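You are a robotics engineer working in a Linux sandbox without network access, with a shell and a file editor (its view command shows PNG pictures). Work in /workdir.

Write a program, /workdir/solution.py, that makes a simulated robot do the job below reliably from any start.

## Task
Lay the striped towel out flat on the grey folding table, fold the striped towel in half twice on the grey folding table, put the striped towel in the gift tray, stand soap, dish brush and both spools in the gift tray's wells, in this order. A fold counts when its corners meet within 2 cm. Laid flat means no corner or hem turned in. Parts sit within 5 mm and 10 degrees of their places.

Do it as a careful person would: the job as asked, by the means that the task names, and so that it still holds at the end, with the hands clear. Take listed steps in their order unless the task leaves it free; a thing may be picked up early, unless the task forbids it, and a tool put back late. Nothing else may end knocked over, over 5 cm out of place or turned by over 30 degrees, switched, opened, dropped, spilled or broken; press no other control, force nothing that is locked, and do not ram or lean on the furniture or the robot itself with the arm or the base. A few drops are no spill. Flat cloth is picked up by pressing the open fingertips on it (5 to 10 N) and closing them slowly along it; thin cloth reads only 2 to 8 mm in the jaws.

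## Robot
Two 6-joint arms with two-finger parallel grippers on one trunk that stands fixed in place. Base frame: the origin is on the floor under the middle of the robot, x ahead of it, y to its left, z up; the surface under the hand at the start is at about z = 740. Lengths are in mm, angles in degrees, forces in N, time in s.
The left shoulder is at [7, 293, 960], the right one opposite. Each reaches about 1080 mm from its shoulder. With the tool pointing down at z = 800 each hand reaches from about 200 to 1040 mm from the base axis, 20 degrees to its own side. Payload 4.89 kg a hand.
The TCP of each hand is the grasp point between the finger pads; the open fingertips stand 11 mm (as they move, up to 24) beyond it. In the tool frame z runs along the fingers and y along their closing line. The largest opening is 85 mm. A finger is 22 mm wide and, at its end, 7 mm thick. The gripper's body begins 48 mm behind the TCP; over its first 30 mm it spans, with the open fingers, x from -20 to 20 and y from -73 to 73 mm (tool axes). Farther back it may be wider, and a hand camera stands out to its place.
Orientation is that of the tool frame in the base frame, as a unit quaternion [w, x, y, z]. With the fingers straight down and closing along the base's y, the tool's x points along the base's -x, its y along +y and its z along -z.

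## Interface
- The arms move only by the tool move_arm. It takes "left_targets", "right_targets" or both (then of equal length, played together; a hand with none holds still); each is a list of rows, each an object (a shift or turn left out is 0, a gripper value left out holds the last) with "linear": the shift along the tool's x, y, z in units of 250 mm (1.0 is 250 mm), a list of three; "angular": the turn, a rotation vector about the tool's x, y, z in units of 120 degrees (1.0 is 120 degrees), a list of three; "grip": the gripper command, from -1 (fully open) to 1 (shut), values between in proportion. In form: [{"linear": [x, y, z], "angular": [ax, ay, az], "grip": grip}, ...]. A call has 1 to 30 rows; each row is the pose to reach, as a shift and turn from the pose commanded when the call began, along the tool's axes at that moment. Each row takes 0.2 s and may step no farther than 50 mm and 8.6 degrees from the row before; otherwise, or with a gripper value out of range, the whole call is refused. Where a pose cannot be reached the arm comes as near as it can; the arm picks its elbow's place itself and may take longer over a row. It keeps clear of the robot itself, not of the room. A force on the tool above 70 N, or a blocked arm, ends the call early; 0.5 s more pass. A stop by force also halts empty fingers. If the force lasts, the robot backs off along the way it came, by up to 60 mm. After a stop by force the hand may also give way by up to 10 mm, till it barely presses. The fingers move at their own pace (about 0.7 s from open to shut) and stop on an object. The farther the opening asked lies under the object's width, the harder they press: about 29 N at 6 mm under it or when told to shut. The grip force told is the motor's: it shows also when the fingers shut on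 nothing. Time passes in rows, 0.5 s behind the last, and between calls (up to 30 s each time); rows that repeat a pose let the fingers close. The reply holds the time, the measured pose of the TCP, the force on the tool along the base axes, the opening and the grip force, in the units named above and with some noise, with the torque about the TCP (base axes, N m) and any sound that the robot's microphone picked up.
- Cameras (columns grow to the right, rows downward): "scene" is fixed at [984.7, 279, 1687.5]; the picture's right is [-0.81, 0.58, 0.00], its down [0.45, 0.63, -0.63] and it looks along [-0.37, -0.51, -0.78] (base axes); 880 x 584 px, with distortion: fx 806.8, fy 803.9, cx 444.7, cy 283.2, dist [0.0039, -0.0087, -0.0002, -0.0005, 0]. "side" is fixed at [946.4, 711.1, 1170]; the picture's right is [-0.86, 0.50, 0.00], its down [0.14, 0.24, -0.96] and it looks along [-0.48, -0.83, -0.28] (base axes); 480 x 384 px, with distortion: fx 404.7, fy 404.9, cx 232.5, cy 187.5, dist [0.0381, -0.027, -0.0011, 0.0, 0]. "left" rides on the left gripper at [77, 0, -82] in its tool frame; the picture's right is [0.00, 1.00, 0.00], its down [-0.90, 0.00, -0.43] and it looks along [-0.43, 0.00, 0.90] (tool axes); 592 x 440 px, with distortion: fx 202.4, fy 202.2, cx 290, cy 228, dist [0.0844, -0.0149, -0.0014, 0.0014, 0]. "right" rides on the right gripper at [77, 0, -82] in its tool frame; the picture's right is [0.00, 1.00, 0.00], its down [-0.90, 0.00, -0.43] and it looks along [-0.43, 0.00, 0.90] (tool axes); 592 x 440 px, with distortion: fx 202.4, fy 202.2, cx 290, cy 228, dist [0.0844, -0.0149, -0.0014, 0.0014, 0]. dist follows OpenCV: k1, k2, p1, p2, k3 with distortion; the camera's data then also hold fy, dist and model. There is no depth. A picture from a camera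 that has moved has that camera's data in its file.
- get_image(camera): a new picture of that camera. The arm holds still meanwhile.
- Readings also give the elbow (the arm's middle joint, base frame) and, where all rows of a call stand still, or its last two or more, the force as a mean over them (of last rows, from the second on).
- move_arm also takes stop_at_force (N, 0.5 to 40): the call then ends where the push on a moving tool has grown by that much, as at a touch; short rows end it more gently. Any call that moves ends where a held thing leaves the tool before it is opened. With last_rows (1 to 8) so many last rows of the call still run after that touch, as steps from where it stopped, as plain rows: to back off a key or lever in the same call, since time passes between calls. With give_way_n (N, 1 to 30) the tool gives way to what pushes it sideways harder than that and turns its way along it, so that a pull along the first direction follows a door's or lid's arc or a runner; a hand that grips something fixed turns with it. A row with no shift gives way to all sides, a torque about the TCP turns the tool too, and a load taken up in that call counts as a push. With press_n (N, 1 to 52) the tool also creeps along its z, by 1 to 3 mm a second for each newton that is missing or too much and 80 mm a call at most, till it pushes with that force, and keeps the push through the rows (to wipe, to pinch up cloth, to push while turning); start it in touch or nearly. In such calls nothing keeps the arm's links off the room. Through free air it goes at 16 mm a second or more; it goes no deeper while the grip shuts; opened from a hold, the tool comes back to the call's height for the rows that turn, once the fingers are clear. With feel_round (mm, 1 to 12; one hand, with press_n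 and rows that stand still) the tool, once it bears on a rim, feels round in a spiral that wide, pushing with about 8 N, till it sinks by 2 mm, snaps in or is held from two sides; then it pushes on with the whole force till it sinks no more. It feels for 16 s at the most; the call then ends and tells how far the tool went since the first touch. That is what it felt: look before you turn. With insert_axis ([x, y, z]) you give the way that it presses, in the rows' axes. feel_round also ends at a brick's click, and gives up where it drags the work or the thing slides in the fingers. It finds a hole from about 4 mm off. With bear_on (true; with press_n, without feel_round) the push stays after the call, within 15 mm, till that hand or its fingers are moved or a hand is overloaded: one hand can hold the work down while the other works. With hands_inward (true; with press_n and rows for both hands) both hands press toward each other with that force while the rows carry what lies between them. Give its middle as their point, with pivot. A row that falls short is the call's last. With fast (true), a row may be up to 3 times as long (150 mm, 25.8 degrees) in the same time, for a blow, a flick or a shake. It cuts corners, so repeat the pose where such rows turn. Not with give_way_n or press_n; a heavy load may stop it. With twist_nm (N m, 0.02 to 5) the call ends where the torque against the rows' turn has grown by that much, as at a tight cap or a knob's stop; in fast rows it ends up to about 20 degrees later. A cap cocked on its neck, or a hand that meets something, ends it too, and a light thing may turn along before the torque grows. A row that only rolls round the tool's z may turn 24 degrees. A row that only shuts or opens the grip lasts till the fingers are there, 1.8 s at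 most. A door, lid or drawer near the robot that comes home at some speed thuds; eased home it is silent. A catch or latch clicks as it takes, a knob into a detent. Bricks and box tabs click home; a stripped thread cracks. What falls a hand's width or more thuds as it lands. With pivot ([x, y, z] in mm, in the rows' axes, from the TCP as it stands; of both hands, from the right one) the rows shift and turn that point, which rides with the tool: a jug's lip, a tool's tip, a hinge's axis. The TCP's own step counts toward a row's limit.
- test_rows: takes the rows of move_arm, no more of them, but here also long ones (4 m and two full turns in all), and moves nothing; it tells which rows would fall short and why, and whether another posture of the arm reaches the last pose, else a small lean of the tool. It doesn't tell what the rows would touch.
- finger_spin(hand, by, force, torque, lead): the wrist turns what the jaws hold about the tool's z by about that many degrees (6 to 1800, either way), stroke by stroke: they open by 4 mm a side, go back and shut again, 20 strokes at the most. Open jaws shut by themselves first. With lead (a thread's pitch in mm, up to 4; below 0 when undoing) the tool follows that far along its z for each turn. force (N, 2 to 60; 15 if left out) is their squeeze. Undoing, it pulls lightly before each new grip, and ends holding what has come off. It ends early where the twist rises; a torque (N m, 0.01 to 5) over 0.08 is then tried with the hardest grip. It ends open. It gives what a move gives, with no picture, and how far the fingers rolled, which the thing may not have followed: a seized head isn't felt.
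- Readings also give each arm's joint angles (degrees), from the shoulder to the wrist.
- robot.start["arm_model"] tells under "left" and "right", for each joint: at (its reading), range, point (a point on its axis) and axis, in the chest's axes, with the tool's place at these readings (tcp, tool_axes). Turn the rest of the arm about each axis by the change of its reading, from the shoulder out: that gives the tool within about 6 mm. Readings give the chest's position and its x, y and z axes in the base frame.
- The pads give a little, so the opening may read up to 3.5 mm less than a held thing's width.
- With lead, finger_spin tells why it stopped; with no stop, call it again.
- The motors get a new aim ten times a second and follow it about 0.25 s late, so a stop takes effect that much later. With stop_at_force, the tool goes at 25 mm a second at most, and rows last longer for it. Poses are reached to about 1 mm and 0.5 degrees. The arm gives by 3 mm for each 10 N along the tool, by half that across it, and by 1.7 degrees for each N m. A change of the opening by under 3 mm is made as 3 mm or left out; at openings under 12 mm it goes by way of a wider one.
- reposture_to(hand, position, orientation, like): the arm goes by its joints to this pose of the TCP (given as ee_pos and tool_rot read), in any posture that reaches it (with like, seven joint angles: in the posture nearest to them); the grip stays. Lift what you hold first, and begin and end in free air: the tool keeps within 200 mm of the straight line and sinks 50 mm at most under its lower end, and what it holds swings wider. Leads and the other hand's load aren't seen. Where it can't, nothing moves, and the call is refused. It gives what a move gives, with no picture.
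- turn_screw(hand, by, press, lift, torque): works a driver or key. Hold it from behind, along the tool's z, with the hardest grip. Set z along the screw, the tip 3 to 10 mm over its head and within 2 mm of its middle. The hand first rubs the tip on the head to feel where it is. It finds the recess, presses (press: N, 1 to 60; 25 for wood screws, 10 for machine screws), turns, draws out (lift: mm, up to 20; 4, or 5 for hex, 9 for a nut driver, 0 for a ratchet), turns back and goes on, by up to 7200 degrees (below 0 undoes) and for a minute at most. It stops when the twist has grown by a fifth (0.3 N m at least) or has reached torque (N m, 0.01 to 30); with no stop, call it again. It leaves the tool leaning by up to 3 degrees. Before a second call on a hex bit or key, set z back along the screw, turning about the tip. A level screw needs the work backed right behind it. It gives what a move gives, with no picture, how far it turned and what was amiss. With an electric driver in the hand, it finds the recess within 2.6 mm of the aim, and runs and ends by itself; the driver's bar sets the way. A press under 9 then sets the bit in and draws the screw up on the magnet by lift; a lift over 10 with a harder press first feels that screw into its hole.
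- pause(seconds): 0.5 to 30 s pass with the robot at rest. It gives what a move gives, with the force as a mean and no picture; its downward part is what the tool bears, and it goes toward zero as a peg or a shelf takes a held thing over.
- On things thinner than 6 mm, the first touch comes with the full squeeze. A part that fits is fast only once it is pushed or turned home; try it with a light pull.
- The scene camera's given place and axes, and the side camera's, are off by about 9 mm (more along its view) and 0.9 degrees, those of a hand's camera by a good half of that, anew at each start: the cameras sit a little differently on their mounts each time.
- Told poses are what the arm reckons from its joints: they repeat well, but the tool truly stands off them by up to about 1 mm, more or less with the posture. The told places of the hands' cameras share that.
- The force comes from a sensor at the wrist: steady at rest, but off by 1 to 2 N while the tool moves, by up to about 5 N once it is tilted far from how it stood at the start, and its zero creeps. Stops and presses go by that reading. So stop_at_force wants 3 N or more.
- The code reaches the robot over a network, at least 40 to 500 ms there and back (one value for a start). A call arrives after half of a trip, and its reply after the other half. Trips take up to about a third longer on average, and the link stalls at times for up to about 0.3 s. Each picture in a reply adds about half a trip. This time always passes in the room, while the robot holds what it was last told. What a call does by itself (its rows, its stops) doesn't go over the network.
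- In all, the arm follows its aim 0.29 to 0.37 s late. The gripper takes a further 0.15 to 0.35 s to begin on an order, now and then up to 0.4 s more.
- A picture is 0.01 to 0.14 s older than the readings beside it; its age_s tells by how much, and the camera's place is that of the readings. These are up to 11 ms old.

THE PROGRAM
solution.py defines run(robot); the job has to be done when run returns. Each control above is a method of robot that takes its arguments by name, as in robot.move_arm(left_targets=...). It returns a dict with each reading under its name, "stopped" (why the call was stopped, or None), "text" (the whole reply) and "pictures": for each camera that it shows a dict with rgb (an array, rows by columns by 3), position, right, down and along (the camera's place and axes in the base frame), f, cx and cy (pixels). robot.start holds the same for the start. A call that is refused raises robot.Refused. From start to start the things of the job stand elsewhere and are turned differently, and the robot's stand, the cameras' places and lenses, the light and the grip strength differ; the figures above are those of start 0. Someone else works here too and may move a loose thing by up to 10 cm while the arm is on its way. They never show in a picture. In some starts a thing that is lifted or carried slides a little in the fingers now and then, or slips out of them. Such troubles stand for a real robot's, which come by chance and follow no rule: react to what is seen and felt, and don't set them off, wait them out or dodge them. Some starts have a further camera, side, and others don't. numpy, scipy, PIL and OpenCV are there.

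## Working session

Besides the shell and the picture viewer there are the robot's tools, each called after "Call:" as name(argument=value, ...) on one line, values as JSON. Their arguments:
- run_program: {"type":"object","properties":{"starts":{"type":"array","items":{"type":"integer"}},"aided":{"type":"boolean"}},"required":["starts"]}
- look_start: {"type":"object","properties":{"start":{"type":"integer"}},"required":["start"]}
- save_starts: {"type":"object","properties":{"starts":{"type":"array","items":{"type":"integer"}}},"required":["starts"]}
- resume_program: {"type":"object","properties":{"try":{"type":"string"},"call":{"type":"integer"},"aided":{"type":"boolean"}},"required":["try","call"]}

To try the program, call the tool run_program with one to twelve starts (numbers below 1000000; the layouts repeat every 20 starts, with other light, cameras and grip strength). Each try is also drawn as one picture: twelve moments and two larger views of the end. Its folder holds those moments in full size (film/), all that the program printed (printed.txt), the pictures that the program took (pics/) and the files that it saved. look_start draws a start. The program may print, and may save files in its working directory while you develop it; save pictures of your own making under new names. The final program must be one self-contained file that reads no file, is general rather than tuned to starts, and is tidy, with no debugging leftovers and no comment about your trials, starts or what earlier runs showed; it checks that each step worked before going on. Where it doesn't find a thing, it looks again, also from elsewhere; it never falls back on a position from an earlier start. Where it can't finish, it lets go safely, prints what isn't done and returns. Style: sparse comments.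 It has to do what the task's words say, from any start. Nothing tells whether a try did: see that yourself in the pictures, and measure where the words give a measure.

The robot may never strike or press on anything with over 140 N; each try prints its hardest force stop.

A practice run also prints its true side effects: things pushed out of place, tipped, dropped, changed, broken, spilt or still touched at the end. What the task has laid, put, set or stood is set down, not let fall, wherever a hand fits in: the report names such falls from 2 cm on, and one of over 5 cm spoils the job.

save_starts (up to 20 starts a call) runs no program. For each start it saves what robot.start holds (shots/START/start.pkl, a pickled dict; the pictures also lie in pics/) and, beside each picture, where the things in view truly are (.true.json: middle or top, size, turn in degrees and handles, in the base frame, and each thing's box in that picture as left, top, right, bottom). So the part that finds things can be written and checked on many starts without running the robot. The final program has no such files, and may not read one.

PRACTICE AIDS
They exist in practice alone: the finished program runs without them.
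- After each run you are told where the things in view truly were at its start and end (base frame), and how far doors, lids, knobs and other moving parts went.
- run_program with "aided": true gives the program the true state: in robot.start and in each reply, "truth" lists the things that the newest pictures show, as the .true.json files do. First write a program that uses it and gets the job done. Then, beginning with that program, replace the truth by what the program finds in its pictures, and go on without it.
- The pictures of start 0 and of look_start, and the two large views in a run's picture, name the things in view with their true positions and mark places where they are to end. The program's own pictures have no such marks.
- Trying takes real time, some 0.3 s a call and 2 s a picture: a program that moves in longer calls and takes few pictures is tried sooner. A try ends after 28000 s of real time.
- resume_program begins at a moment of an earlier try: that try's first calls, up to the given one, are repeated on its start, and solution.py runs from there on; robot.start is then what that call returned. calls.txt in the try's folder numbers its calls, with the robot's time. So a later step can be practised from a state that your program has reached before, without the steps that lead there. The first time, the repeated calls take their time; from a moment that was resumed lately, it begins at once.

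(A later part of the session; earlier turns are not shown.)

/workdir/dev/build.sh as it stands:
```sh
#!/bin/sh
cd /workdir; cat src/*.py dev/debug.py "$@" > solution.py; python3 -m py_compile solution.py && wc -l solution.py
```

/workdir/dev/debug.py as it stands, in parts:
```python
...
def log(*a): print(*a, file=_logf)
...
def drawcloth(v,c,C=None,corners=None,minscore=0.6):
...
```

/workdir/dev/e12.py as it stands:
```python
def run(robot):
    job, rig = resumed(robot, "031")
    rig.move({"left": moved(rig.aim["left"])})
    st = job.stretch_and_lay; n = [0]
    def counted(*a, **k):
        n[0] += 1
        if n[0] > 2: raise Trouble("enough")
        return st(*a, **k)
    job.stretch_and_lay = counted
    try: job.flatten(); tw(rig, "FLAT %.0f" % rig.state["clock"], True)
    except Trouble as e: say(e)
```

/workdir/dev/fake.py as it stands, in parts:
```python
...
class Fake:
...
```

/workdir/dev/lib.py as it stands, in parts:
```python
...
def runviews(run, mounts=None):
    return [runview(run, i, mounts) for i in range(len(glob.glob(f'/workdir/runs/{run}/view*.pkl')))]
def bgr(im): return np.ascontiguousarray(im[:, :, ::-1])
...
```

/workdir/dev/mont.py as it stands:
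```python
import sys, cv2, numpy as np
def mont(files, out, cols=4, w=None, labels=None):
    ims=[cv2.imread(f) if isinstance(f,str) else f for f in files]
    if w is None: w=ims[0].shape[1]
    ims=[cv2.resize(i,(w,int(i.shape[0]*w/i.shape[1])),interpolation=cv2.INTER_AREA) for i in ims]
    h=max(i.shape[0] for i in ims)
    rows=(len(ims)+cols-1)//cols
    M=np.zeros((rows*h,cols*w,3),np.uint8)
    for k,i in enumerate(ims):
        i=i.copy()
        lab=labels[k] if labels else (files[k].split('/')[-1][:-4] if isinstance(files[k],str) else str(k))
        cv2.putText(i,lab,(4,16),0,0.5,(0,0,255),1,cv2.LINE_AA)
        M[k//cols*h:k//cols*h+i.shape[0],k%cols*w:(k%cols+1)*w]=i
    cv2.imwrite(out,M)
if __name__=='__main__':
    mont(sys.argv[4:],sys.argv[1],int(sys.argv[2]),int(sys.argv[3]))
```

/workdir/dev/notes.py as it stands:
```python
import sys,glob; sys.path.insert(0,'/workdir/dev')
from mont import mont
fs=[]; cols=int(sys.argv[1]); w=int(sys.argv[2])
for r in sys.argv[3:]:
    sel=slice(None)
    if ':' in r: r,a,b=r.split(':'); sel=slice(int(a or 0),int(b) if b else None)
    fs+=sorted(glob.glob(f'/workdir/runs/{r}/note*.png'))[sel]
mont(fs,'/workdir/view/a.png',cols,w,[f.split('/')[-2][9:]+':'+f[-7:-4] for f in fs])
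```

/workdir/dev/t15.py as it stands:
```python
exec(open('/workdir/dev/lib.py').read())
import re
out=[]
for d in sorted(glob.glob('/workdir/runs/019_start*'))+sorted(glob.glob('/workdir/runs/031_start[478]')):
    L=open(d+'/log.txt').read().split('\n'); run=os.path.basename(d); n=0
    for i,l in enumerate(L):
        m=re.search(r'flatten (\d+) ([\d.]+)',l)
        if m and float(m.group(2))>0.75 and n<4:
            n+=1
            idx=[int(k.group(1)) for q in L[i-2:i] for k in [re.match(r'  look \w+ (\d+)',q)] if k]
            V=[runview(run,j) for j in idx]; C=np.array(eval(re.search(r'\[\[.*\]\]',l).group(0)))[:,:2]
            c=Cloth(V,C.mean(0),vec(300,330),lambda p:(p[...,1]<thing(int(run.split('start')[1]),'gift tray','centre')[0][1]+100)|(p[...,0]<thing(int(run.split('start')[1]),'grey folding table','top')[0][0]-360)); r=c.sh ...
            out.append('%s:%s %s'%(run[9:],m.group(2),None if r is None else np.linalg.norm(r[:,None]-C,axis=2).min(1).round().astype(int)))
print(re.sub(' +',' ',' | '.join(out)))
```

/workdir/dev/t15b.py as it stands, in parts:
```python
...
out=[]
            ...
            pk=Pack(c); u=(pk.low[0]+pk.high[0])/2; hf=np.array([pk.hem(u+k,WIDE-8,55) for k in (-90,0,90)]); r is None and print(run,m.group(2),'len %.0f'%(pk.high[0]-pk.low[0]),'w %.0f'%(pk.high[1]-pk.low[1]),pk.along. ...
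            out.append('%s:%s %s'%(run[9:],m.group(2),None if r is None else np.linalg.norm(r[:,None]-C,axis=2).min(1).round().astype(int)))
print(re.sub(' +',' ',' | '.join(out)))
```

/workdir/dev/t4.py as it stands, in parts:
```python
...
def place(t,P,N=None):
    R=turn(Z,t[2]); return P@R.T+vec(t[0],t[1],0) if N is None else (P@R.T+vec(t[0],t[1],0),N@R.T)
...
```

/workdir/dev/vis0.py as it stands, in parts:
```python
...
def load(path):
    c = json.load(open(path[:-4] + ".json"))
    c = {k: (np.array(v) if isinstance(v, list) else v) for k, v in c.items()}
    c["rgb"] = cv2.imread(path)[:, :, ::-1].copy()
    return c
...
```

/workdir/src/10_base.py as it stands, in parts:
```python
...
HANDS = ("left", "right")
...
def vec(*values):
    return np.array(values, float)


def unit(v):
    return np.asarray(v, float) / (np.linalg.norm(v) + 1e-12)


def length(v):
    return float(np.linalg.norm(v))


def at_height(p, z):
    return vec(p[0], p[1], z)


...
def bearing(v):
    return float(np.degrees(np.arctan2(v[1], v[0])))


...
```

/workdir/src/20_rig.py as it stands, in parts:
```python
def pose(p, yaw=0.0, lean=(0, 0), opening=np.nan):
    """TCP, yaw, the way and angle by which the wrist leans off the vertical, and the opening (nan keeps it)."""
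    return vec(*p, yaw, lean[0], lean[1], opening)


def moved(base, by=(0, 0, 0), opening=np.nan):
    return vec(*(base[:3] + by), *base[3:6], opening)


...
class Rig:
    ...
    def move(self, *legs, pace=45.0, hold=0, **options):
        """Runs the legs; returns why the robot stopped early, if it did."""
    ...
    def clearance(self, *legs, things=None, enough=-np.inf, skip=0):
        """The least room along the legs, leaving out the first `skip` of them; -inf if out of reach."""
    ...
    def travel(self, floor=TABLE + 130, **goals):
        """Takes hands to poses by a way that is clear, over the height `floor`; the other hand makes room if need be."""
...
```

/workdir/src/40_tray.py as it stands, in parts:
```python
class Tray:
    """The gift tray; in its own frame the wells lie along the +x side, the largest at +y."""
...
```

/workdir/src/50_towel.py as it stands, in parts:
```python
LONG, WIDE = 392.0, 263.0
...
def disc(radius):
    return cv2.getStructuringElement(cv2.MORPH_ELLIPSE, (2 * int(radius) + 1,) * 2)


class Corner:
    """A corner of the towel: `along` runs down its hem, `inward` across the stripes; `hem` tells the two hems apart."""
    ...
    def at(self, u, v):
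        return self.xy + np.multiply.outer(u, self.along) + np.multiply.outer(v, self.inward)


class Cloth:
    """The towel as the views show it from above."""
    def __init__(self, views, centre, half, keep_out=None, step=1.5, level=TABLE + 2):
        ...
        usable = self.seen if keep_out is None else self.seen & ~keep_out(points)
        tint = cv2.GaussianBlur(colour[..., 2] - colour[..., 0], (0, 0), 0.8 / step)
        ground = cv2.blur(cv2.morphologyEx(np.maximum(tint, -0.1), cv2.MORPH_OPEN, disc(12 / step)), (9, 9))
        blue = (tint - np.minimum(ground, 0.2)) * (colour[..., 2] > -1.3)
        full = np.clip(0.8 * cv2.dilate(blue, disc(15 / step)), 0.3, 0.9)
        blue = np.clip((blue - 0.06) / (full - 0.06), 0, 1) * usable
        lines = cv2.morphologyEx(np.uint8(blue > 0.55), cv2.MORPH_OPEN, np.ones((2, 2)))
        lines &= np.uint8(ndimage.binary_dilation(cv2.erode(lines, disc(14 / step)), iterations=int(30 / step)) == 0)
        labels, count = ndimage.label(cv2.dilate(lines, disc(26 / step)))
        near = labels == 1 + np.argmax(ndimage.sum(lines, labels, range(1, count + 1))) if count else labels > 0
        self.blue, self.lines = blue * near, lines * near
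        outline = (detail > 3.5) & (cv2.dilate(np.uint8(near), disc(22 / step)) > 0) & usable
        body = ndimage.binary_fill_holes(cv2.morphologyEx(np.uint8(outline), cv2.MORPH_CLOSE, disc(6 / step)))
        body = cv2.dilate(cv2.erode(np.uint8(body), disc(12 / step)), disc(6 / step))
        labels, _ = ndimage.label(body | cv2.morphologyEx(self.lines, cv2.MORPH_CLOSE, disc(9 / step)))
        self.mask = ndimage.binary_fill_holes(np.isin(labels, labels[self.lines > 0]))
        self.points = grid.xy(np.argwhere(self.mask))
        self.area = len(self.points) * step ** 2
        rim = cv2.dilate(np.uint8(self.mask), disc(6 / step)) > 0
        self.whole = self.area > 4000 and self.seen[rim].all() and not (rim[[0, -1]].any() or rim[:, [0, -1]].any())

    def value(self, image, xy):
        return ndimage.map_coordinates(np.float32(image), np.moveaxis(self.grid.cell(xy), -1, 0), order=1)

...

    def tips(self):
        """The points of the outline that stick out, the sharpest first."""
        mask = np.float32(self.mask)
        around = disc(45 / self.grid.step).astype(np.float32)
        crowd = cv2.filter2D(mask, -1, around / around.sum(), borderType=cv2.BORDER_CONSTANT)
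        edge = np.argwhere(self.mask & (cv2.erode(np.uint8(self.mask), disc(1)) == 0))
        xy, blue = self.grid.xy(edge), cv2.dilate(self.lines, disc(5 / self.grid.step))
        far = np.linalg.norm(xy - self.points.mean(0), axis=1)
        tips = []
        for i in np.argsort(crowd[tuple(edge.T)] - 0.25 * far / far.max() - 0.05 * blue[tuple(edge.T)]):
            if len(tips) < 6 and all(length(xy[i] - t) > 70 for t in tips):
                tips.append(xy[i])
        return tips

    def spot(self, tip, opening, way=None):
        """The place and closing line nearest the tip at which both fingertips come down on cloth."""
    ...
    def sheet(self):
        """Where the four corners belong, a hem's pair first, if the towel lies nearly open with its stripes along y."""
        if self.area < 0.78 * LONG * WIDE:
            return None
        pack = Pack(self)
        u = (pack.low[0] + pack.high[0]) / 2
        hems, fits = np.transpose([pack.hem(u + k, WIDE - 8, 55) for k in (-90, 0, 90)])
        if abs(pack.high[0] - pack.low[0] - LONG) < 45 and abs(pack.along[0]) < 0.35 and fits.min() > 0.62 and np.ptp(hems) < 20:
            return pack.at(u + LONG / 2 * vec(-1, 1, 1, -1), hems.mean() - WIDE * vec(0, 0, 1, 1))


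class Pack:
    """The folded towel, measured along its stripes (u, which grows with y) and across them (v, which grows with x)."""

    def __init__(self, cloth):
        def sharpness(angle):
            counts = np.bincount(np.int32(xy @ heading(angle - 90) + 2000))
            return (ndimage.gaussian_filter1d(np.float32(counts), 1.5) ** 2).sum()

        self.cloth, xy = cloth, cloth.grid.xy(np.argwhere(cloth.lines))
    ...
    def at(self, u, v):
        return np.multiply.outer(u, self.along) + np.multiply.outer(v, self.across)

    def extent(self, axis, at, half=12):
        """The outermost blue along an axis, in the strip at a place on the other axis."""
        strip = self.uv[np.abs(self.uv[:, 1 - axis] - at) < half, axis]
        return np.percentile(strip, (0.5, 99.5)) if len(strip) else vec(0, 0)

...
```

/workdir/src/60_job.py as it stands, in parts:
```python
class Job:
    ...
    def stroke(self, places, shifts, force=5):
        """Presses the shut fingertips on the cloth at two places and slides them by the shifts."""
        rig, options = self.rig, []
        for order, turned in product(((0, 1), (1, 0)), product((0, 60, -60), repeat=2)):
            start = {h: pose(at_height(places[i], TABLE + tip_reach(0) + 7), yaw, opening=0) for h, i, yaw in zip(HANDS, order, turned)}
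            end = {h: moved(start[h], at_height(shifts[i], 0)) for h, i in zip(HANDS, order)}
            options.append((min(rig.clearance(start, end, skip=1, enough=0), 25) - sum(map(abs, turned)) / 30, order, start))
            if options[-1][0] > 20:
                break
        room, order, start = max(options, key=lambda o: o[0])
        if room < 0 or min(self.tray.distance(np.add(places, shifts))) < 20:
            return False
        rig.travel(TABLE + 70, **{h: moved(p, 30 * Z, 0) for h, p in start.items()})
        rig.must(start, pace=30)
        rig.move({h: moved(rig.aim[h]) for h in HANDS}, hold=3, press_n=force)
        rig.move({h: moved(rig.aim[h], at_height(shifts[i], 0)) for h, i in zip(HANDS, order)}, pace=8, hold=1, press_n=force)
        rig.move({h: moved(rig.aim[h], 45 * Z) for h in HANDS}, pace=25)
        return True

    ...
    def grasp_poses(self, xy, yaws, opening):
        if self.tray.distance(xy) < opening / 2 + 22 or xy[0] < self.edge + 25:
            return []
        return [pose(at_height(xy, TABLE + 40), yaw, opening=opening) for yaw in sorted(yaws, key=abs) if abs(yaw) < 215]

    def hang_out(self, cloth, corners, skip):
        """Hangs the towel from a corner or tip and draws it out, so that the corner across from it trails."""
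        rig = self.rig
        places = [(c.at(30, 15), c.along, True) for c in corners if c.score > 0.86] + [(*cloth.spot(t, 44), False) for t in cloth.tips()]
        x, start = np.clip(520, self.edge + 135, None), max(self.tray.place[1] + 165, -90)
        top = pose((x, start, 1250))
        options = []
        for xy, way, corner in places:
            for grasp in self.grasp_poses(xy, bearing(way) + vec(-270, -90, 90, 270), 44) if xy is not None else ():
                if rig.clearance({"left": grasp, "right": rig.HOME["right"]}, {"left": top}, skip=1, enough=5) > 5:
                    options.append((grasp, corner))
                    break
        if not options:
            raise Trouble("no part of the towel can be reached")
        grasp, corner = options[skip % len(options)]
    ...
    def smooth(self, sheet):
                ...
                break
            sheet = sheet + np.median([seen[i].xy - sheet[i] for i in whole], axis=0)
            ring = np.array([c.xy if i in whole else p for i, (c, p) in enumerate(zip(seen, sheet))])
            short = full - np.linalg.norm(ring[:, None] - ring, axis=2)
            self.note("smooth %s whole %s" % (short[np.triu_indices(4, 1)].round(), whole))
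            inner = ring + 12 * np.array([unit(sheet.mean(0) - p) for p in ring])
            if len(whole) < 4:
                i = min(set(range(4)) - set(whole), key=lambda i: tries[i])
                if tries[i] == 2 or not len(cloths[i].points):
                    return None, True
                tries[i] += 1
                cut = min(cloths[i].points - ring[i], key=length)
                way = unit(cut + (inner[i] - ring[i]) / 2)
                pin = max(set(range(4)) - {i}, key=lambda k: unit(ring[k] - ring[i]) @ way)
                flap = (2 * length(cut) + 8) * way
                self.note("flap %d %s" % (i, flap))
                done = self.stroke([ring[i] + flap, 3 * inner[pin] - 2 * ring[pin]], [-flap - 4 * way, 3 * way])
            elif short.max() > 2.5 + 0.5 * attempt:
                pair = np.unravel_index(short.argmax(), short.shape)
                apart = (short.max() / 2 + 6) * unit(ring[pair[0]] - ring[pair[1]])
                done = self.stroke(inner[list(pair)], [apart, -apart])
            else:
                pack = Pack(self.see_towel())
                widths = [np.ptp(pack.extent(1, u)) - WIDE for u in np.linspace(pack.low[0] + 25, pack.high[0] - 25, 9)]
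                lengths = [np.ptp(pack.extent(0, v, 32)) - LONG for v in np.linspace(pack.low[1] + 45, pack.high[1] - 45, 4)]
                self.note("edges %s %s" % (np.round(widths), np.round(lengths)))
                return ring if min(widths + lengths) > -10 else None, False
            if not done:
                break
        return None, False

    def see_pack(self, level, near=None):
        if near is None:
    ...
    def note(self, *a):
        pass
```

```bash
cd /workdir; cat dev/fake.py | head -50; cat > dev/t16.py <<'EOF'
exec(open('/workdir/dev/lib.py').read())
G=globals(); exec(open('/workdir/dev/fake.py').read())
r=Fake(10); job=Job(r); rig=job.rig
place, mounts, rig.wall, job.edge, job.middle, _ = pickle.load(open("/workdir/runs/031_start10/job.pkl", "rb"))
job.tray=Tray(*place); rig.back=job.edge+690
rig.travel(left=pose((676,246,1010),opening=85),right=pose((678,6,1010),opening=85))
V=runviews('031_start10')[-2:]
c=Cloth(V,job.middle,vec(380,460),job.off_table)
top=pose((576,-90,1250))
for t in c.tips():
    xy,way=c.spot(t,44); print(t,xy,way)
    if xy is not None:
        for g in job.grasp_poses(xy, bearing(way) + vec(-270, -90, 90, 270), 44):
            print('  ',g[3],rig.clearance({"left": g, "right": rig.HOME["right"]}, skip=1),rig.clearance({"left": g, "right": rig.HOME["right"]}, {"left": top}, skip=1))
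EOF
python3 dev/t16.py
```

```text
# kinematic stand-in for dry runs
class Fake:
    class Refused(Exception): pass
    def __init__(s, n):
        s.start = pickle.load(open(f'/workdir/shots/{n}/start.pkl', 'rb')); s.s = dict(s.start); s.arms = {h: Arm(s.start, h) for h in HANDS}
    def move_arm(s, **kw):
        st = dict(s.s); st['stopped'] = None
        for h in HANDS:
            rows = kw.get(h + '_targets')
            if not rows: continue
            assert len(rows) <= 30
            p0 = np.array(st[h + '_ee_pos']); R0 = Rotation.from_quat(np.roll(st[h + '_tool_rot'], -1)).as_matrix()
            q = np.array(st[h + '_joint angles'])[Arm.JOINTS]; lp, lR = p0, R0
            for r in rows:
                p = p0 + R0 @ np.array(r['linear']) * 250; R = R0 @ Rotation.from_rotvec(np.radians(r['angular']) * 120).as_matrix()
                assert length(p - lp) <= 50 and np.degrees(Rotation.from_matrix(lR.T @ R).magnitude()) <= 8.6, (p - lp, np.degrees(Rotation.from_matrix(lR.T @ R).magnitude()))
                lp, lR = p, R
                lean = -unit(R[:2, 2]) * np.degrees(np.arccos(np.clip(-R[2, 2], -1, 1)))
                yaw = bearing((turn((lean[1], -lean[0], 0), length(lean)) @ R)[:, 1]) - 90
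                q2 = s.arms[h].solve(pose(p, yaw, lean), q)
                if q2 is None: print('fake: unreachable', h, p, yaw, lean)
                else: q = q2
            st[h + '_ee_pos'] = p; st[h + '_tool_rot'] = np.roll(Rotation.from_matrix(R).as_quat(), 1); st[h + '_joint angles'] = np.insert(q, 2, 0)
            st[h + '_gripper_width'] = max((1 - rows[-1]['grip']) * 42.5, 2.5)
        st['clock'] = st['clock'] + 0.2 * len(rows or kw['left_targets']) + 0.7
        s.s = st
        return st
    def get_image(s, camera): return s.start
[589.8 114.1] [624.3 102.1] [1. 0.]
   -90.0 64.0005899139594 -inf
   90.0 63.88583733222663 -inf
[786.3  48.1] [751.8  57.1] [-0.9  0.5]
   60.0 64.00691967986472 -inf
   -120.0 64.00081443357567 -inf
[748.8 -74.9] [723.3 -65.9] [0.9 0.5]
   -60.0 63.9979654173776 -inf
   120.0 64.0021629205263 -inf
[633.3 -64.4] [654.3 -47.9] [0. 1.]
   0.0 63.99939203714314 -inf
   -180.0 64.00077381735696 -inf
   180.0 -inf -inf
[720.3 105.1] [721.8  79.6] [-0.7  0.7]
   45.0 64.0006068080686 -inf
   -135.0 64.0012869600763 -inf
[639.3   6.1] [649.8  13.6] [-0.3  1. ]
   15.000000000000014 64.06906030739219 -inf
   -165.0 63.62109194416962 -inf
   195.0 -inf -inf
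```

```bash
cd /workdir; python3 - <<'EOF'
s=open('src/60_job.py').read()
s=s.replace("""        x, start = np.clip(520, self.edge + 135, None), max(self.tray.place[1] + 165, -90)
        top = pose((x, start, 1250))
""","""        for k in range(0, 90, 15):
            x, start = max(520, self.edge + 135) - k, max(self.tray.place[1] + 165, -90) + k
            top = pose((x, start, 1250))
            if rig.clearance({"left": moved(top, 12 * Z), "right": rig.HOME["right"]}, skip=1) > 5:
                break
""")
open('src/60_job.py','w').write(s)
s=open('src/50_towel.py').read()
a=s.index("        if self.area < 0.78 * LONG * WIDE:"); b=s.index("class Pack")
s=s[:a]+"""        if self.area < 0.86 * LONG * WIDE:
            return None
        pack = Pack(self)
        u = (pack.low[0] + pack.high[0]) / 2
        near, far = np.median([pack.extent(1, u + k) for k in (-120, -60, 0, 60, 120)], axis=0)
        if abs(pack.high[0] - pack.low[0] - LONG) < 40 and abs(far - near - WIDE) < 25 and abs(pack.along[0]) < 0.35:
            return pack.at(u + LONG / 2 * vec(-1, 1, 1, -1), (near + far) / 2 + WIDE / 2 * vec(1, 1, -1, -1))


"""+s[b:]
s=s.replace("cv2.dilate(lines, disc(26 / step))","cv2.dilate(lines, disc(30 / step))")
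open('src/50_towel.py','w').write(s)
EOF
python3 dev/t15.py; cat >> dev/t16.py <<'EOF'
for e,ty in ((441,-262),(391,-362),(391,-262),(341,-312),(241,-262)):
    print(e,ty,[(k,round(max(-1,rig.clearance({"left":pose((max(520,e+135)-k,max(ty+165,-90)+k,1262)),"right":rig.HOME["right"]},skip=1)))) for k in range(0,90,15)])
EOF
python3 dev/t16.py | tail -5; sh dev/build.sh dev/e12.py
```

```text
0:0.98 [22 4 9 4] | 1:0.95 [7 8 2 8] | 1:0.97 [ 5 11 6 5] | 1:0.96 None | 1:0.95 [ 7 11 15 9] | 12:0.98 None | 12:1.00 None | 13:0.82 None | 13:0.93 [13 21 21 0] | 13:0.92 [30 5 26 4] | 13:0.93 [15 9 24 4] | 16:0.97 [ 1 13 5 6] | 16:1.00 [3 9 4 4] | 18:0.88 [21 46 49 14] | 18:0.98 [ 1 18 3 2] | 18:1.01 [5 4 3 1] | 19:0.96 [ 4 19 26 4] | 19:0.95 [12 8 15 1] | 19:0.98 [ 5 5 14 4] | 2:0.99 [ 6 1 13 16] | 2:1.01 [3 4 3 6] | 3:0.95 [ 7 18 6 10] | 3:0.98 [ 8 13 10 4] | 3:0.98 [24 8 3 5] | 3:1.01 [6 9 5 3] | 5:0.99 [4 3 6 6] | 7:0.88 [16 21 73 3] | 7:0.98 [ 2 7 35 3] | 7:0.95 [ 6 22 13 3] | 7:0.88 [ 4 18 95 20] | 9:0.97 [ 6 43 5 5] | 9:1.00 [3 6 4 3] | 4:0.99 [ 7 64 2 15] | 4:1.01 [ 5 57 3 4] | 4:1.01 [ 5 53 4 5] | 4:1.01 [ 5 51 4 4] | 7:0.97 [ 4 34 14 2] | 7:0.99 [ 4 22 7 7] | 7:1.01 [ 4 11 4 1] | 7:0.98 [ 8 8 7 25] | 8:0.76 None | 8:0.77 None | 8:0.97 None
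441 -262 [(0, -1), (15, 86), (30, 86), (45, 86), (60, 86), (75, 86)]
391 -362 [(0, 86), (15, 86), (30, 86), (45, 86), (60, 86), (75, 86)]
391 -262 [(0, 86), (15, 86), (30, 86), (45, 86), (60, 86), (75, 86)]
341 -312 [(0, 86), (15, 86), (30, 86), (45, 86), (60, 86), (75, 86)]
241 -262 [(0, 86), (15, 86), (30, 86), (45, 86), (60, 86), (75, 86)]
1117 solution.py
```

```bash
cd /workdir; python3 - <<'EOF'
s=open('dev/t15.py').read()
s=s.replace("out.append(","pk=Pack(c); u=(pk.low[0]+pk.high[0])/2; r is None and float(m.group(2))>0.9 and (print(run,m.group(2),c.area/LONG/WIDE,pk.high-pk.low,[np.ptp(pk.extent(1,u+k)).round() for k in (-120,-60,0,60,120)]), ims.append(np.hstack([drawcloth(V,c),cv2.cvtColor(np.uint8(c.blue*255),8),cv2.cvtColor(np.uint8(c.lines*255),8)])))\n            out.append(").replace("out=[]","out=[];ims=[]")
s=s[:s.index("print(re.sub")]+"cv2.imwrite('/workdir/view/a.png',cv2.resize(np.vstack(ims),None,fx=0.6,fy=0.6,interpolation=cv2.INTER_AREA))"
open('dev/t15b.py','w').write(s)
EOF
python3 dev/t15b.py
```

```text
019_start1 0.96 0.8063431170947467 [384.  258.2] [np.float64(249.0), np.float64(254.0), np.float64(257.0), np.float64(257.0), np.float64(256.0)]
019_start12 0.98 0.6635465973461628 [386.1 262.8] [np.float64(252.0), np.float64(256.0), np.float64(257.0), np.float64(260.0), np.float64(263.0)]
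019_start12 1.00 0.6855673352991386 [388.5 265.5] [np.float64(261.0), np.float64(261.0), np.float64(264.0), np.float64(266.0), np.float64(267.0)]
031_start8 0.97 0.6460653177620859 [385.5 262.2] [np.float64(255.0), np.float64(259.0), np.float64(260.0), np.float64(260.0), np.float64(260.0)]
```

View /workdir/view/a.png

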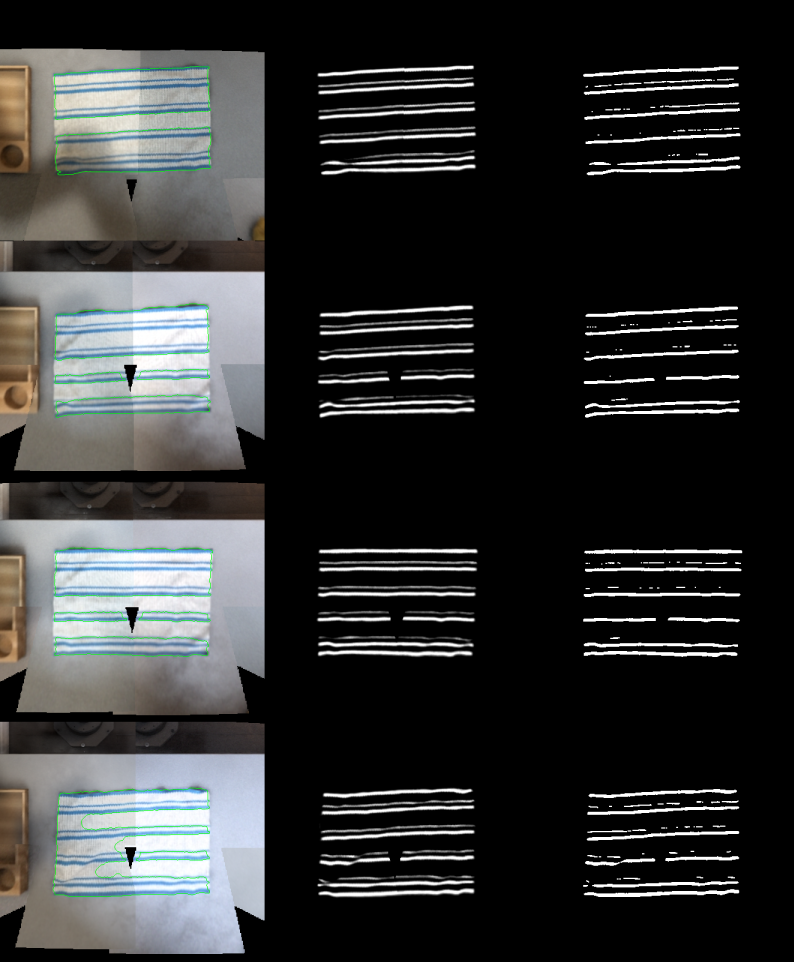

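```bash
cd /workdir; python3 - <<'EOF'
s=open('src/50_towel.py').read()
s=s.replace("        self.area = len(self.points) * step ** 2\n","        self.area = cv2.morphologyEx(np.uint8(self.mask), cv2.MORPH_CLOSE, disc(29 / step), borderValue=0).sum() * step ** 2\n")
open('src/50_towel.py','w').write(s)
EOF
python3 dev/t15.py | tr '|' '\n' | grep None; sh dev/build.sh dev/e12.py
```

```text
 13:0.82 None 
 8:0.76 None 
 8:0.77 None 
1117 solution.py
```

Call:
resume_program(try="031_start7", call=203, aided=true)

```text
start 7: the program ran to its end; ended at 448 s after 38 calls; force stops 0; side effects: none; picture: runs/039_start7/film.png
truly, at the start (base frame, mm): striped towel middle [447.0, 17.0, 761.0], its own corners [[352.0, 93.0, 741.0], [469.0, 75.0, 741.0], [401.0, -38.0, 755.0], [473.0, 103.0, 742.0]], 24% lying open; grey folding table top [638.0, 53.0, 740.0], turned -90.0 degrees; gift tray top [458.0, -312.0, 745.0], turned -90.0 degrees; round soap middle [598.0, -587.0, 757.0], turned -42.0 degrees; dish brush middle [496.0, -564.0, 771.0], turned 122.0 degrees; yarn spool middle [387.0, -500.0, 765.0], turned -5.0 degrees; yarn spool middle [768.0, -408.0, 765.0], turned 103.0 degrees; gift tray middle [492.0, -312.0, 752.0], turned -90.0 degrees
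truly, at the end (base frame, mm): striped towel middle [573.0, 91.0, 742.0], its own corners [[447.0, 290.0, 752.0], [440.0, -102.0, 746.0], [705.0, -109.0, 744.0], [703.0, 278.0, 756.0]], 98% lying open; grey folding table top [638.0, 53.0, 740.0], turned -90.0 degrees; gift tray top [458.0, -312.0, 745.0], turned -90.0 degrees; round soap middle [598.0, -587.0, 757.0], turned -42.0 degrees; dish brush middle [496.0, -564.0, 771.0], turned 122.0 degrees; yarn spool middle [387.0, -500.0, 765.0], turned -5.0 degrees; yarn spool middle [768.0, -408.0, 765.0], turned 103.0 degrees; yellow baby jumper middle [828.0, 429.0, 765.0], its own corners (two of the hem, then the upper outer ends) [[786.0, 500.0, 742.0], [893.0, 319.0, 745.0], [879.0, 458.0, 744.0], [870.0, 457.0, 741.0]], the middle of its top edge [865.0, 486.0, 755.0], 21% lying open; gift tray middle [492.0, -312.0, 752.0], turned -90.0 degrees
TOWEL FLAT 448 [[447, 290, 752], [440, -102, 746], [705, -109, 744], [703, 278, 756]] open 0.98 top 756.0 sides [392. 265. 387. 256.] diag [475. 462.]
```

Call:
resume_program(try="031_start4", call=193, aided=true)

```text
start 4: the program ran to its end; ended at 533 s after 109 calls; force stops 0; side effects: towel is still touched; picture: runs/040_start4/film.png
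truly, at the start (base frame, mm): striped towel middle [488.0, 21.0, 760.0], its own corners [[451.0, 143.0, 741.0], [535.0, 72.0, 741.0], [397.0, -31.0, 762.0], [589.0, 65.0, 741.0]], 27% lying open; grey folding table top [688.0, 103.0, 740.0], turned -90.0 degrees; gift tray top [508.0, -262.0, 745.0], turned -90.0 degrees; round soap middle [761.0, -429.0, 757.0], turned 94.0 degrees; dish brush middle [665.0, -501.0, 771.0], turned 72.0 degrees; yarn spool middle [390.0, -474.0, 765.0], turned 177.0 degrees; yarn spool middle [509.0, -494.0, 765.0], turned 98.0 degrees; gift tray middle [542.0, -262.0, 752.0], turned -90.0 degrees
truly, at the end (base frame, mm): striped towel middle [594.0, 175.0, 742.0], its own corners [[479.0, 320.0, 753.0], [451.0, 34.0, 750.0], [702.0, -21.0, 742.0], [692.0, 324.0, 741.0]], 86% lying open; grey folding table top [688.0, 103.0, 740.0], turned -90.0 degrees; gift tray top [508.0, -262.0, 745.0], turned -90.0 degrees; round soap middle [761.0, -429.0, 757.0], turned 94.0 degrees; dish brush middle [665.0, -501.0, 771.0], turned 72.0 degrees; yarn spool middle [390.0, -474.0, 765.0], turned 177.0 degrees; yarn spool middle [509.0, -494.0, 765.0], turned 98.0 degrees; gift tray middle [542.0, -262.0, 752.0], turned -90.0 degrees; folded baby jumper middle [524.0, 651.0, 777.0], turned -89.0 degrees; folded baby jumper middle [528.0, 655.0, 752.0], turned -91.0 degrees; folded baby jumper middle [523.0, 655.0, 802.0], turned -90.0 degrees; yellow baby jumper middle [878.0, 479.0, 765.0], its own corners (two of the hem, then the upper outer ends) [[836.0, 550.0, 742.0], [943.0, 369.0, 745.0], [929.0, 508.0, 744.0], [920.0, 507.0, 741.0]], the middle of its top edge [915.0, 536.0, 755.0], 21% lying open
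enough
```

```bash
cd /workdir; for r in 039_start7 040_start4; do grep TOWEL runs/$r/log.txt | sed 's/  */ /g' | cut -c1-190; done; python3 dev/notes.py 4 300 039_start7 040_start4
```

```text
TOWEL 407s flatten 0 1.01 [[438, 277, 752], [432, -115, 743], [695, -120, 744], [690, 267, 755]] open 0.99 top 755.0 sides [392. 263. 387. 252.] diag [473. 461.]
TOWEL 412s smooth [-2. -3. 0. -1. 0. -1.] whole [0, 2, 3] [[438, 277, 752], [432, -115, 743], [695, -120, 744], [690, 267, 755]] open 0.99 top 755.0 sides [392. 263. 387. 252.] diag [473. 46
TOWEL 412s flap 1 [-16.7 -18.2] [[438, 277, 752], [432, -115, 743], [695, -120, 744], [690, 267, 755]] open 0.99 top 755.0 sides [392. 263. 387. 252.] diag [473. 461.]
TOWEL 426s smooth [ 5. 18. 2. 1. -5. 7.] whole [0, 1, 2, 3] [[453, 280, 753], [437, -103, 747], [699, -99, 745], [706, 283, 756]] open 0.94 top 756.0 sides [383. 262. 382. 253.] diag [452. 4
TOWEL 441s smooth [ 1. -6. -2. -1. 3. -3.] whole [0, 1, 2, 3] [[447, 290, 752], [440, -102, 746], [705, -109, 744], [703, 278, 756]] open 0.98 top 756.0 sides [392. 265. 387. 256.] diag [475
TOWEL 448s edges [ 0. -2. -2. -3. -2. -5. -3. -1. 2.] [-8. -8. -7. -6.] [[447, 290, 752], [440, -102, 746], [705, -109, 744], [703, 278, 756]] open 0.98 top 756.0 sides [392. 265. 387. 256.]
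TOWEL FLAT 448 [[447, 290, 752], [440, -102, 746], [705, -109, 744], [703, 278, 756]] open 0.98 top 756.0 sides [392. 265. 387. 256.] diag [475. 462.]
TOWEL 388s flatten 0 1.01 [[433, 325, 746], [429, -66, 750], [694, -77, 742], [662, 276, 741]] open 0.99 top 759.0 sides [391. 265. 354. 234.] diag [479. 414.]
TOWEL 393s smooth [-7. -7. -3. -0. -1. -1.] whole [0, 2, 3] [[433, 325, 746], [429, -66, 750], [694, -77, 742], [662, 276, 741]] open 0.99 top 759.0 sides [391. 265. 354. 234.] diag [479. 41
TOWEL 393s flap 1 [-63.2 -47.5] [[433, 325, 746], [429, -66, 750], [694, -77, 742], [662, 276, 741]] open 0.99 top 759.0 sides [391. 265. 354. 234.] diag [479. 414.]
TOWEL 408s smooth [ 0. -0. -0. 0. 0. -0.] whole [0] [[501, 359, 747], [447, 6, 750], [705, -30, 742], [717, 317, 741]] open 0.9 top 752.0 sides [357. 261. 347. 220.] diag [439. 412.]
TOWEL 408s flap 2 [104.4 -34.2] [[501, 359, 747], [447, 6, 750], [705, -30, 742], [717, 317, 741]] open 0.9 top 752.0 sides [357. 261. 347. 220.] diag [439. 412.]
TOWEL 421s pair [500.4 359.2] [446.4 7.2] side 1 under 0 [[499, 323, 751], [453, 40, 749], [701, -32, 742], [716, 318, 741]] open 0.85 top 755.0 sides [287. 258. 350. 217.] diag [409. 383.]
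TOWEL 426s span 286 [[545, 286, 1002], [549, -25, 994], [588, -69, 797], [550, 293, 819]] open 0.17 top 1034.0 sides [311. 206. 365. 183.] diag [412. 363.]
TOWEL 444s flatten 1 1.01 [[427, 323, 746], [429, -69, 751], [693, -66, 742], [654, 286, 741]] open 0.98 top 753.0 sides [392. 264. 354. 230.] diag [471. 420.]
TOWEL 450s smooth [ 2. 0. -3. -0. -2. -2.] whole [0, 2, 3] [[427, 323, 746], [429, -69, 751], [693, -66, 742], [654, 286, 741]] open 0.98 top 753.0 sides [392. 264. 354. 230.] diag [471. 420
TOWEL 450s flap 1 [-44. -48.8] [[427, 323, 746], [429, -69, 751], [693, -66, 742], [654, 286, 741]] open 0.98 top 753.0 sides [392. 264. 354. 230.] diag [471. 420.]
TOWEL 477s pair [472.5 345.4] [445. -3.4] side 1 under 0 [[476, 307, 753], [451, 28, 749], [703, -25, 742], [690, 323, 741]] open 0.84 top 755.0 sides [280. 258. 348. 215.] diag [402. 380.]
TOWEL 482s span 285 [[548, 287, 1001], [551, -23, 994], [584, -67, 797], [552, 295, 823]] open 0.16 top 1034.0 sides [310. 205. 364. 178.] diag [410. 361.]
TOWEL 500s flatten 2 1.00 [[429, 327, 746], [428, -65, 750], [693, -63, 742], [654, 281, 741]] open 0.98 top 751.0 sides [392. 265. 346. 230.] diag [471. 413.]
TOWEL 505s smooth [ 4. 1. -2. -1. -0. -0.] whole [0, 2, 3] [[429, 327, 746], [428, -65, 750], [693, -63, 742], [654, 281, 741]] open 0.98 top 751.0 sides [392. 265. 346. 230.] diag [471. 413
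TOWEL 505s flap 1 [-45. -47.1] [[429, 327, 746], [428, -65, 750], [693, -63, 742], [654, 281, 741]] open 0.98 top 751.0 sides [392. 265. 346. 230.] diag [471. 413.]
TOWEL 533s pair [445.1 -0.2] [477.1 358.1] side 1 under 0 [[479, 320, 753], [451, 34, 750], [702, -21, 742], [692, 324, 741]] open 0.86 top 755.0 sides [287. 257. 345. 213.] diag [408. 377.]
```

View /workdir/view/a.png

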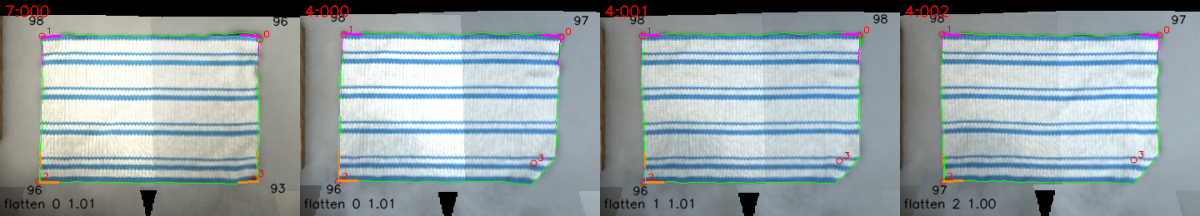

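```bash
cd /workdir; python3 - <<'EOF'
s=open('src/60_job.py').read()
s=s.replace('''        """Presses the shut fingertips on the cloth at two places and slides them by the shifts."""''','''        """Presses the shut fingertips on the cloth at two places and slides them by the shifts; a hand with none pins the cloth."""''')
s=s.replace('''        rig.move({h: moved(rig.aim[h]) for h in HANDS}, hold=3, press_n=force)
        rig.move({h: moved(rig.aim[h], at_height(shifts[i], 0)) for h, i in zip(HANDS, order)}, pace=8, hold=1, press_n=force)
''','''        sliding = {h: at_height(shifts[i], 0) for h, i in zip(HANDS, order) if length(shifts[i])}
        for h in set(HANDS) - set(sliding):
            rig.move({h: moved(rig.aim[h])}, hold=5, press_n=16, bear_on=True)
        rig.move({h: moved(rig.aim[h]) for h in sliding}, hold=3, press_n=force)
        rig.move({h: moved(rig.aim[h], shift) for h, shift in sliding.items()}, pace=8, hold=1, press_n=force)
''')
a=s.index("                if tries[i] == 2 or not len(cloths[i].points):"); b=s.index("            elif short.max() > 2.5")
s=s[:a]+'''                if not len(cloths[i].points):
                    break
                cut = min(cloths[i].points - ring[i], key=length)
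                stray = cloths[i].stray(ring[i], unit(ring[i ^ 1] - ring[i]), unit(ring[3 - i] - ring[i]), 2 * length(cut) + 25)
                self.note("flap %d %s stray %.0f" % (i, cut, stray))
                if tries[i] == 2 or (length(cut) > 10 and stray < 40):
                    return None, True
                tries[i] += 1
                way = unit(cut + (inner[i] - ring[i]) / 2)
                flap = (2 * length(cut) + 8) * way
                done = self.stroke([ring[i] + flap, ring[i] + 240 * unit(way + unit(inner[i] - ring[i]))], [-flap - 4 * way, vec(0, 0)], 4)
'''+s[b:]
open('src/60_job.py','w').write(s)
s=open('src/50_towel.py').read()
s=s.replace('''    def tips(self):''','''    def stray(self, xy, along, inward, reach):
        """The area of blue near a missing corner that lies across the stripes, as a flap on top does."""
        u, v = np.mgrid[0:reach + 40, 0:reach]
        blue = self.value(self.blue, Corner(xy, along, inward).at(u, v))
        return (blue - blue[-30:].max(0))[:-30].clip(0.4, 0.5).sum() * 10 - 4 * u[:-30].size

    def tips(self):''')
open('src/50_towel.py','w').write(s)
EOF
grep -n "look" runs/040_start4/log.txt | head -8; grep -n "look" runs/039_start7/log.txt | head -8
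```

```text
3:  look left 0 w85
4:  look right 1 w85
8:  look left 2 w85
9:  look right 3 w85
11:  look left 4 w85
12:  look right 5 w85
21:  look left 6 w85
22:  look right 7 w85
3:  look left 0 w85
4:  look right 1 w85
8:  look left 2 w85
9:  look right 3 w85
11:  look left 4 w85
12:  look right 5 w85
21:  look left 6 w85
22:  look right 7 w85
```

```bash
cd /workdir; python3 - <<'EOF'
s=open('src/50_towel.py').read()
a=s.index("    def stray("); b=s.index("    def tips(self)")
open('src/50_towel.py','w').write(s[:a]+s[b:])
s=open('src/60_job.py').read()
a=s.index("                if not len(cloths[i].points):"); b=s.index("                way = unit(cut +")
s=s[:a]+'''                if tries[i] == 2 or not len(cloths[i].points):
                    break
                tries[i] += 1
                cut = min(cloths[i].points - ring[i], key=length)
                self.note("flap %d %s" % (i, cut))
'''+s[b:]
s=s.replace('''                break
        return None, False
''','''                break
        return None, tries.any() and len(whole) < 4
''')
open('src/60_job.py','w').write(s)
EOF
sh dev/build.sh dev/e12.py
```

```text
1119 solution.py
```

Call:
resume_program(try="031_start4", call=193, aided=true)

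```text
start 4: the program ran to its end; ended at 688 s after 226 calls; force stops 0; side effects: towel is still touched; picture: runs/041_start4/film.png
truly, at the start (base frame, mm): striped towel middle [488.0, 21.0, 760.0], its own corners [[451.0, 143.0, 741.0], [535.0, 72.0, 741.0], [397.0, -31.0, 762.0], [589.0, 65.0, 741.0]], 27% lying open; grey folding table top [688.0, 103.0, 740.0], turned -90.0 degrees; gift tray top [508.0, -262.0, 745.0], turned -90.0 degrees; round soap middle [761.0, -429.0, 757.0], turned 94.0 degrees; dish brush middle [665.0, -501.0, 771.0], turned 72.0 degrees; yarn spool middle [390.0, -474.0, 765.0], turned 177.0 degrees; yarn spool middle [509.0, -494.0, 765.0], turned 98.0 degrees; gift tray middle [542.0, -262.0, 752.0], turned -90.0 degrees
truly, at the end (base frame, mm): striped towel middle [527.0, 134.0, 743.0], its own corners [[616.0, 315.0, 741.0], [672.0, -4.0, 742.0], [433.0, -82.0, 742.0], [376.0, 306.0, 753.0]], 89% lying open; grey folding table top [688.0, 103.0, 740.0], turned -90.0 degrees; gift tray top [508.0, -262.0, 745.0], turned -90.0 degrees; round soap middle [761.0, -429.0, 757.0], turned 94.0 degrees; dish brush middle [665.0, -501.0, 771.0], turned 72.0 degrees; yarn spool middle [390.0, -474.0, 765.0], turned 177.0 degrees; gift tray middle [542.0, -262.0, 752.0], turned -90.0 degrees; yellow baby jumper middle [878.0, 479.0, 765.0], its own corners (two of the hem, then the upper outer ends) [[836.0, 550.0, 742.0], [943.0, 369.0, 745.0], [929.0, 508.0, 744.0], [920.0, 507.0, 741.0]], the middle of its top edge [915.0, 536.0, 755.0], 21% lying open; folded baby jumper middle [524.0, 651.0, 777.0], turned -89.0 degrees; folded baby jumper middle [528.0, 655.0, 752.0], turned -91.0 degrees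; folded baby jumper middle [523.0, 655.0, 802.0], turned -90.0 degrees
enough
```

```bash
cd /workdir; cat > dev/tl.sh <<'EOF'
grep -h "TOWEL\|NOTE" /workdir/runs/$1/log.txt | sed 's/  */ /g; s/TOWEL //; s/, /,/g; s/ sides.*//' | cut -c1-170
EOF
sh dev/tl.sh 041_start4; python3 dev/notes.py 4 300 041_start4
```

```text
388s flatten 0 1.01 [[433,325,746],[429,-66,750],[694,-77,742],[662,276,741]] open 0.99 top 759.0
393s smooth [-7. -7. -3. -0. -1. -1.] whole [0,2,3] [[433,325,746],[429,-66,750],[694,-77,742],[662,276,741]] open 0.99 top 759.0
393s flap 1 [-30.3 -17.7] [[433,325,746],[429,-66,750],[694,-77,742],[662,276,741]] open 0.99 top 759.0
410s smooth [0. 0. 0. 0. 0. 0.] whole [0] [[483,335,747],[449,-47,750],[714,-40,742],[670,264,742]] open 0.86 top 771.0
410s flap 2 [ 24.6 -21.8] [[483,335,747],[449,-47,750],[714,-40,742],[670,264,742]] open 0.86 top 771.0
426s smooth [-2. 4. -3. 10. -2. -0.] whole [0,2,3] [[460,353,745],[445,-37,750],[710,-43,742],[669,270,741]] open 0.91 top 769.0
426s flap 1 [-36.8 -37.6] [[460,353,745],[445,-37,750],[710,-43,742],[669,270,741]] open 0.91 top 769.0
444s smooth [0. 0. 0. 0. 0. 0.] whole [0] [[507,372,747],[459,-8,750],[723,-15,742],[700,296,741]] open 0.88 top 766.0
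444s flap 3 [3.8 4.4] [[507,372,747],[459,-8,750],[723,-15,742],[700,296,741]] open 0.88 top 766.0
459s smooth [-6. 15. -4. 40. -2. -2.] whole [0,2,3] [[494,369,747],[449,-20,751],[714,-30,742],[700,296,741]] open 0.93 top 756.0
473s pair [447.5 -20.5] [493.1 368.6] side 1 under 1 [[485,329,754],[451,13,749],[708,-34,742],[698,300,741]] open 0.88 top 756.0
477s span 285 [[548,284,1000],[555,-26,994],[572,-69,798],[546,298,822]] open 0.18 top 1035.0
492s flatten 1 0.82 [[680,295,753],[678,-18,744],[505,-83,741],[523,282,770]] open 0.79 top 770.0
501s pair [505.5 -82.2] [497.8 283.7] side 0 under 0 [[680,295,753],[675,-19,745],[503,-50,741],[520,282,763]] open 0.76 top 771.0
508s flatten 2 0.81 [[680,295,753],[673,-20,744],[497,-64,741],[520,282,763]] open 0.78 top 771.0
517s pair [497.7 -62. ] [521.6 299.1] side 1 under 0 [[646,297,750],[670,-18,745],[496,-24,741],[502,261,746]] open 0.71 top 770.0
521s span 290 [[539,283,804],[571,-42,795],[548,-35,1002],[553,272,1026]] open 0.15 top 1033.0
539s flatten 3 1.00 [[640,341,741],[693,-40,741],[436,-89,744],[412,276,766]] open 0.95 top 766.0
544s smooth [ 6. 5. 0. 5. -4. -8.] whole [0,1,3] [[640,341,741],[693,-40,741],[436,-89,744],[412,276,766]] open 0.95 top 766.0
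544s flap 2 [ 23.6 -17. ] [[640,341,741],[693,-40,741],[436,-89,744],[412,276,766]] open 0.95 top 766.0
561s smooth [ 3. 20. -0. 24. 21. 30.] whole [0,1,2,3] [[609,345,741],[676,-37,741],[415,-62,742],[376,298,754]] open 0.9 top 754.0
573s smooth [ 3. 17. -0. 24. 13. 16.] whole [0,1,2,3] [[609,345,741],[676,-37,741],[417,-71,742],[375,301,753]] open 0.91 top 754.0
590s smooth [ 4. 10. -0. 5. 10. 16.] whole [0,1,2,3] [[615,346,741],[676,-37,741],[417,-72,742],[363,300,752]] open 0.94 top 752.0
603s smooth [4. 9. 0. 7. 3. 6.] whole [0,1,2,3] [[615,346,741],[677,-37,741],[420,-81,742],[363,301,753]] open 0.96 top 753.0
622s smooth [-2. -1. -4. 6. 3. 3.] whole [0,1,2,3] [[615,346,741],[683,-42,741],[420,-81,742],[362,303,753]] open 0.97 top 753.0
638s smooth [-1. -0. -4. 3. 4. 6.] whole [0,1,2,3] [[613,346,741],[683,-41,741],[420,-81,742],[359,300,753]] open 0.97 top 753.0
650s smooth [ 0. -2. -4. 6. 3. -1.] whole [0,1,2,3] [[612,346,741],[682,-40,741],[420,-83,742],[359,304,754]] open 0.98 top 754.0
666s smooth [ 0. -2. -4. 3. 3. 1.] whole [0,1,2,3] [[609,347,741],[682,-38,741],[420,-83,742],[355,302,753]] open 0.98 top 753.0
674s edges [ 3. 3. 2. -0. -2. -4. -3. -2. -3.] [ -6. -8. -9. -11.] [[609,347,741],[682,-38,741],[420,-83,742],[355,302,753]] open 0.98 top 753.0
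688s pair [610.6 346.2] [684.2 -35.5] side -1 under 0 [[616,315,741],[672,-4,742],[433,-82,742],[376,306,753]] open 0.89 top 758.0
```

```bash
cd /workdir; sed -i 's/return ring if min(widths + lengths) > -10 else None, False/return ring if min(widths) > -10 and min(lengths) > -16 else None, False/' src/60_job.py; ls runs | grep ^016 | tr '\n' ' '; ls runs/016_start0 | tr '\n' ' '; cat dev/mont.py; python3 - <<'EOF'
exec(open('/workdir/dev/lib.py').read())
V=runviews('016_start0')
for v in V: print(v.index,v.hand,v.pose()[0],v.pose()[1][:,2].round(2).tolist())
ims=[bgr(v.rgb) for v in V[-6:]]
cv2.imwrite('/workdir/view/a.png',np.vstack([np.hstack(ims[:3]),np.hstack(ims[3:])]))
EOF
```

```text
016_start0 016_start1 016_start12 016_start13 016_start16 016_start18 016_start19 016_start2 016_start3 016_start5 016_start7 016_start9 calls.txt film film.png log.txt pics printed.txt solution.py view000.pkl view001.pkl view002.pkl view003.pkl view004.pkl view005.pkl view006.pkl view007.pkl view008.pkl view009.pkl view010.pkl view011.pkl view012.pkl view013.pkl import sys, cv2, numpy as np
def mont(files, out, cols=4, w=None, labels=None):
    ims=[cv2.imread(f) if isinstance(f,str) else f for f in files]
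    if w is None: w=ims[0].shape[1]
    ims=[cv2.resize(i,(w,int(i.shape[0]*w/i.shape[1])),interpolation=cv2.INTER_AREA) for i in ims]
    h=max(i.shape[0] for i in ims)
    rows=(len(ims)+cols-1)//cols
    M=np.zeros((rows*h,cols*w,3),np.uint8)
    for k,i in enumerate(ims):
        i=i.copy()
        lab=labels[k] if labels else (files[k].split('/')[-1][:-4] if isinstance(files[k],str) else str(k))
        cv2.putText(i,lab,(4,16),0,0.5,(0,0,255),1,cv2.LINE_AA)
        M[k//cols*h:k//cols*h+i.shape[0],k%cols*w:(k%cols+1)*w]=i
    cv2.imwrite(out,M)
if __name__=='__main__':
    mont(sys.argv[4:],sys.argv[1],int(sys.argv[2]),int(sys.argv[3]))
0 right [ 532.4 -312.8 1056.3] [0.43, 0.0, -0.9]
1 right [ 469.1 -274.3  958. ] [0.71, -0.14, -0.69]
2 right [ 570.8 -261.8 1003.9] [0.07, 0.09, -0.99]
3 right [ 548.  -308.9  987.6] [-0.12, 0.13, -0.98]
4 right [ 604.2 -222.4  968.4] [0.0, -0.63, -0.78]
5 left [ 531.1 -187.8 1028.3] [0.43, -0.38, -0.82]
6 left [ 509.4 -193.6  969.3] [0.28, -0.7, -0.65]
7 left [ 524.1 -192.6  995.7] [0.24, -0.16, -0.96]
8 right [ 479.  -461.1 1051.1] [0.43, -0.15, -0.89]
9 right [ 716.9 -441.9 1056.7] [0.43, -0.0, -0.9]
10 right [ 530.6 -419.7  905.8] [0.0, -0.71, -0.7]
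11 right [ 846.3 -402.1  919.4] [-0.0, -0.71, -0.7]
12 right [ 666.7 -435.9  898.1] [0.01, -0.82, -0.57]
13 right [ 866.2 -330.7  931.4] [-0.0, -0.43, -0.9]
```

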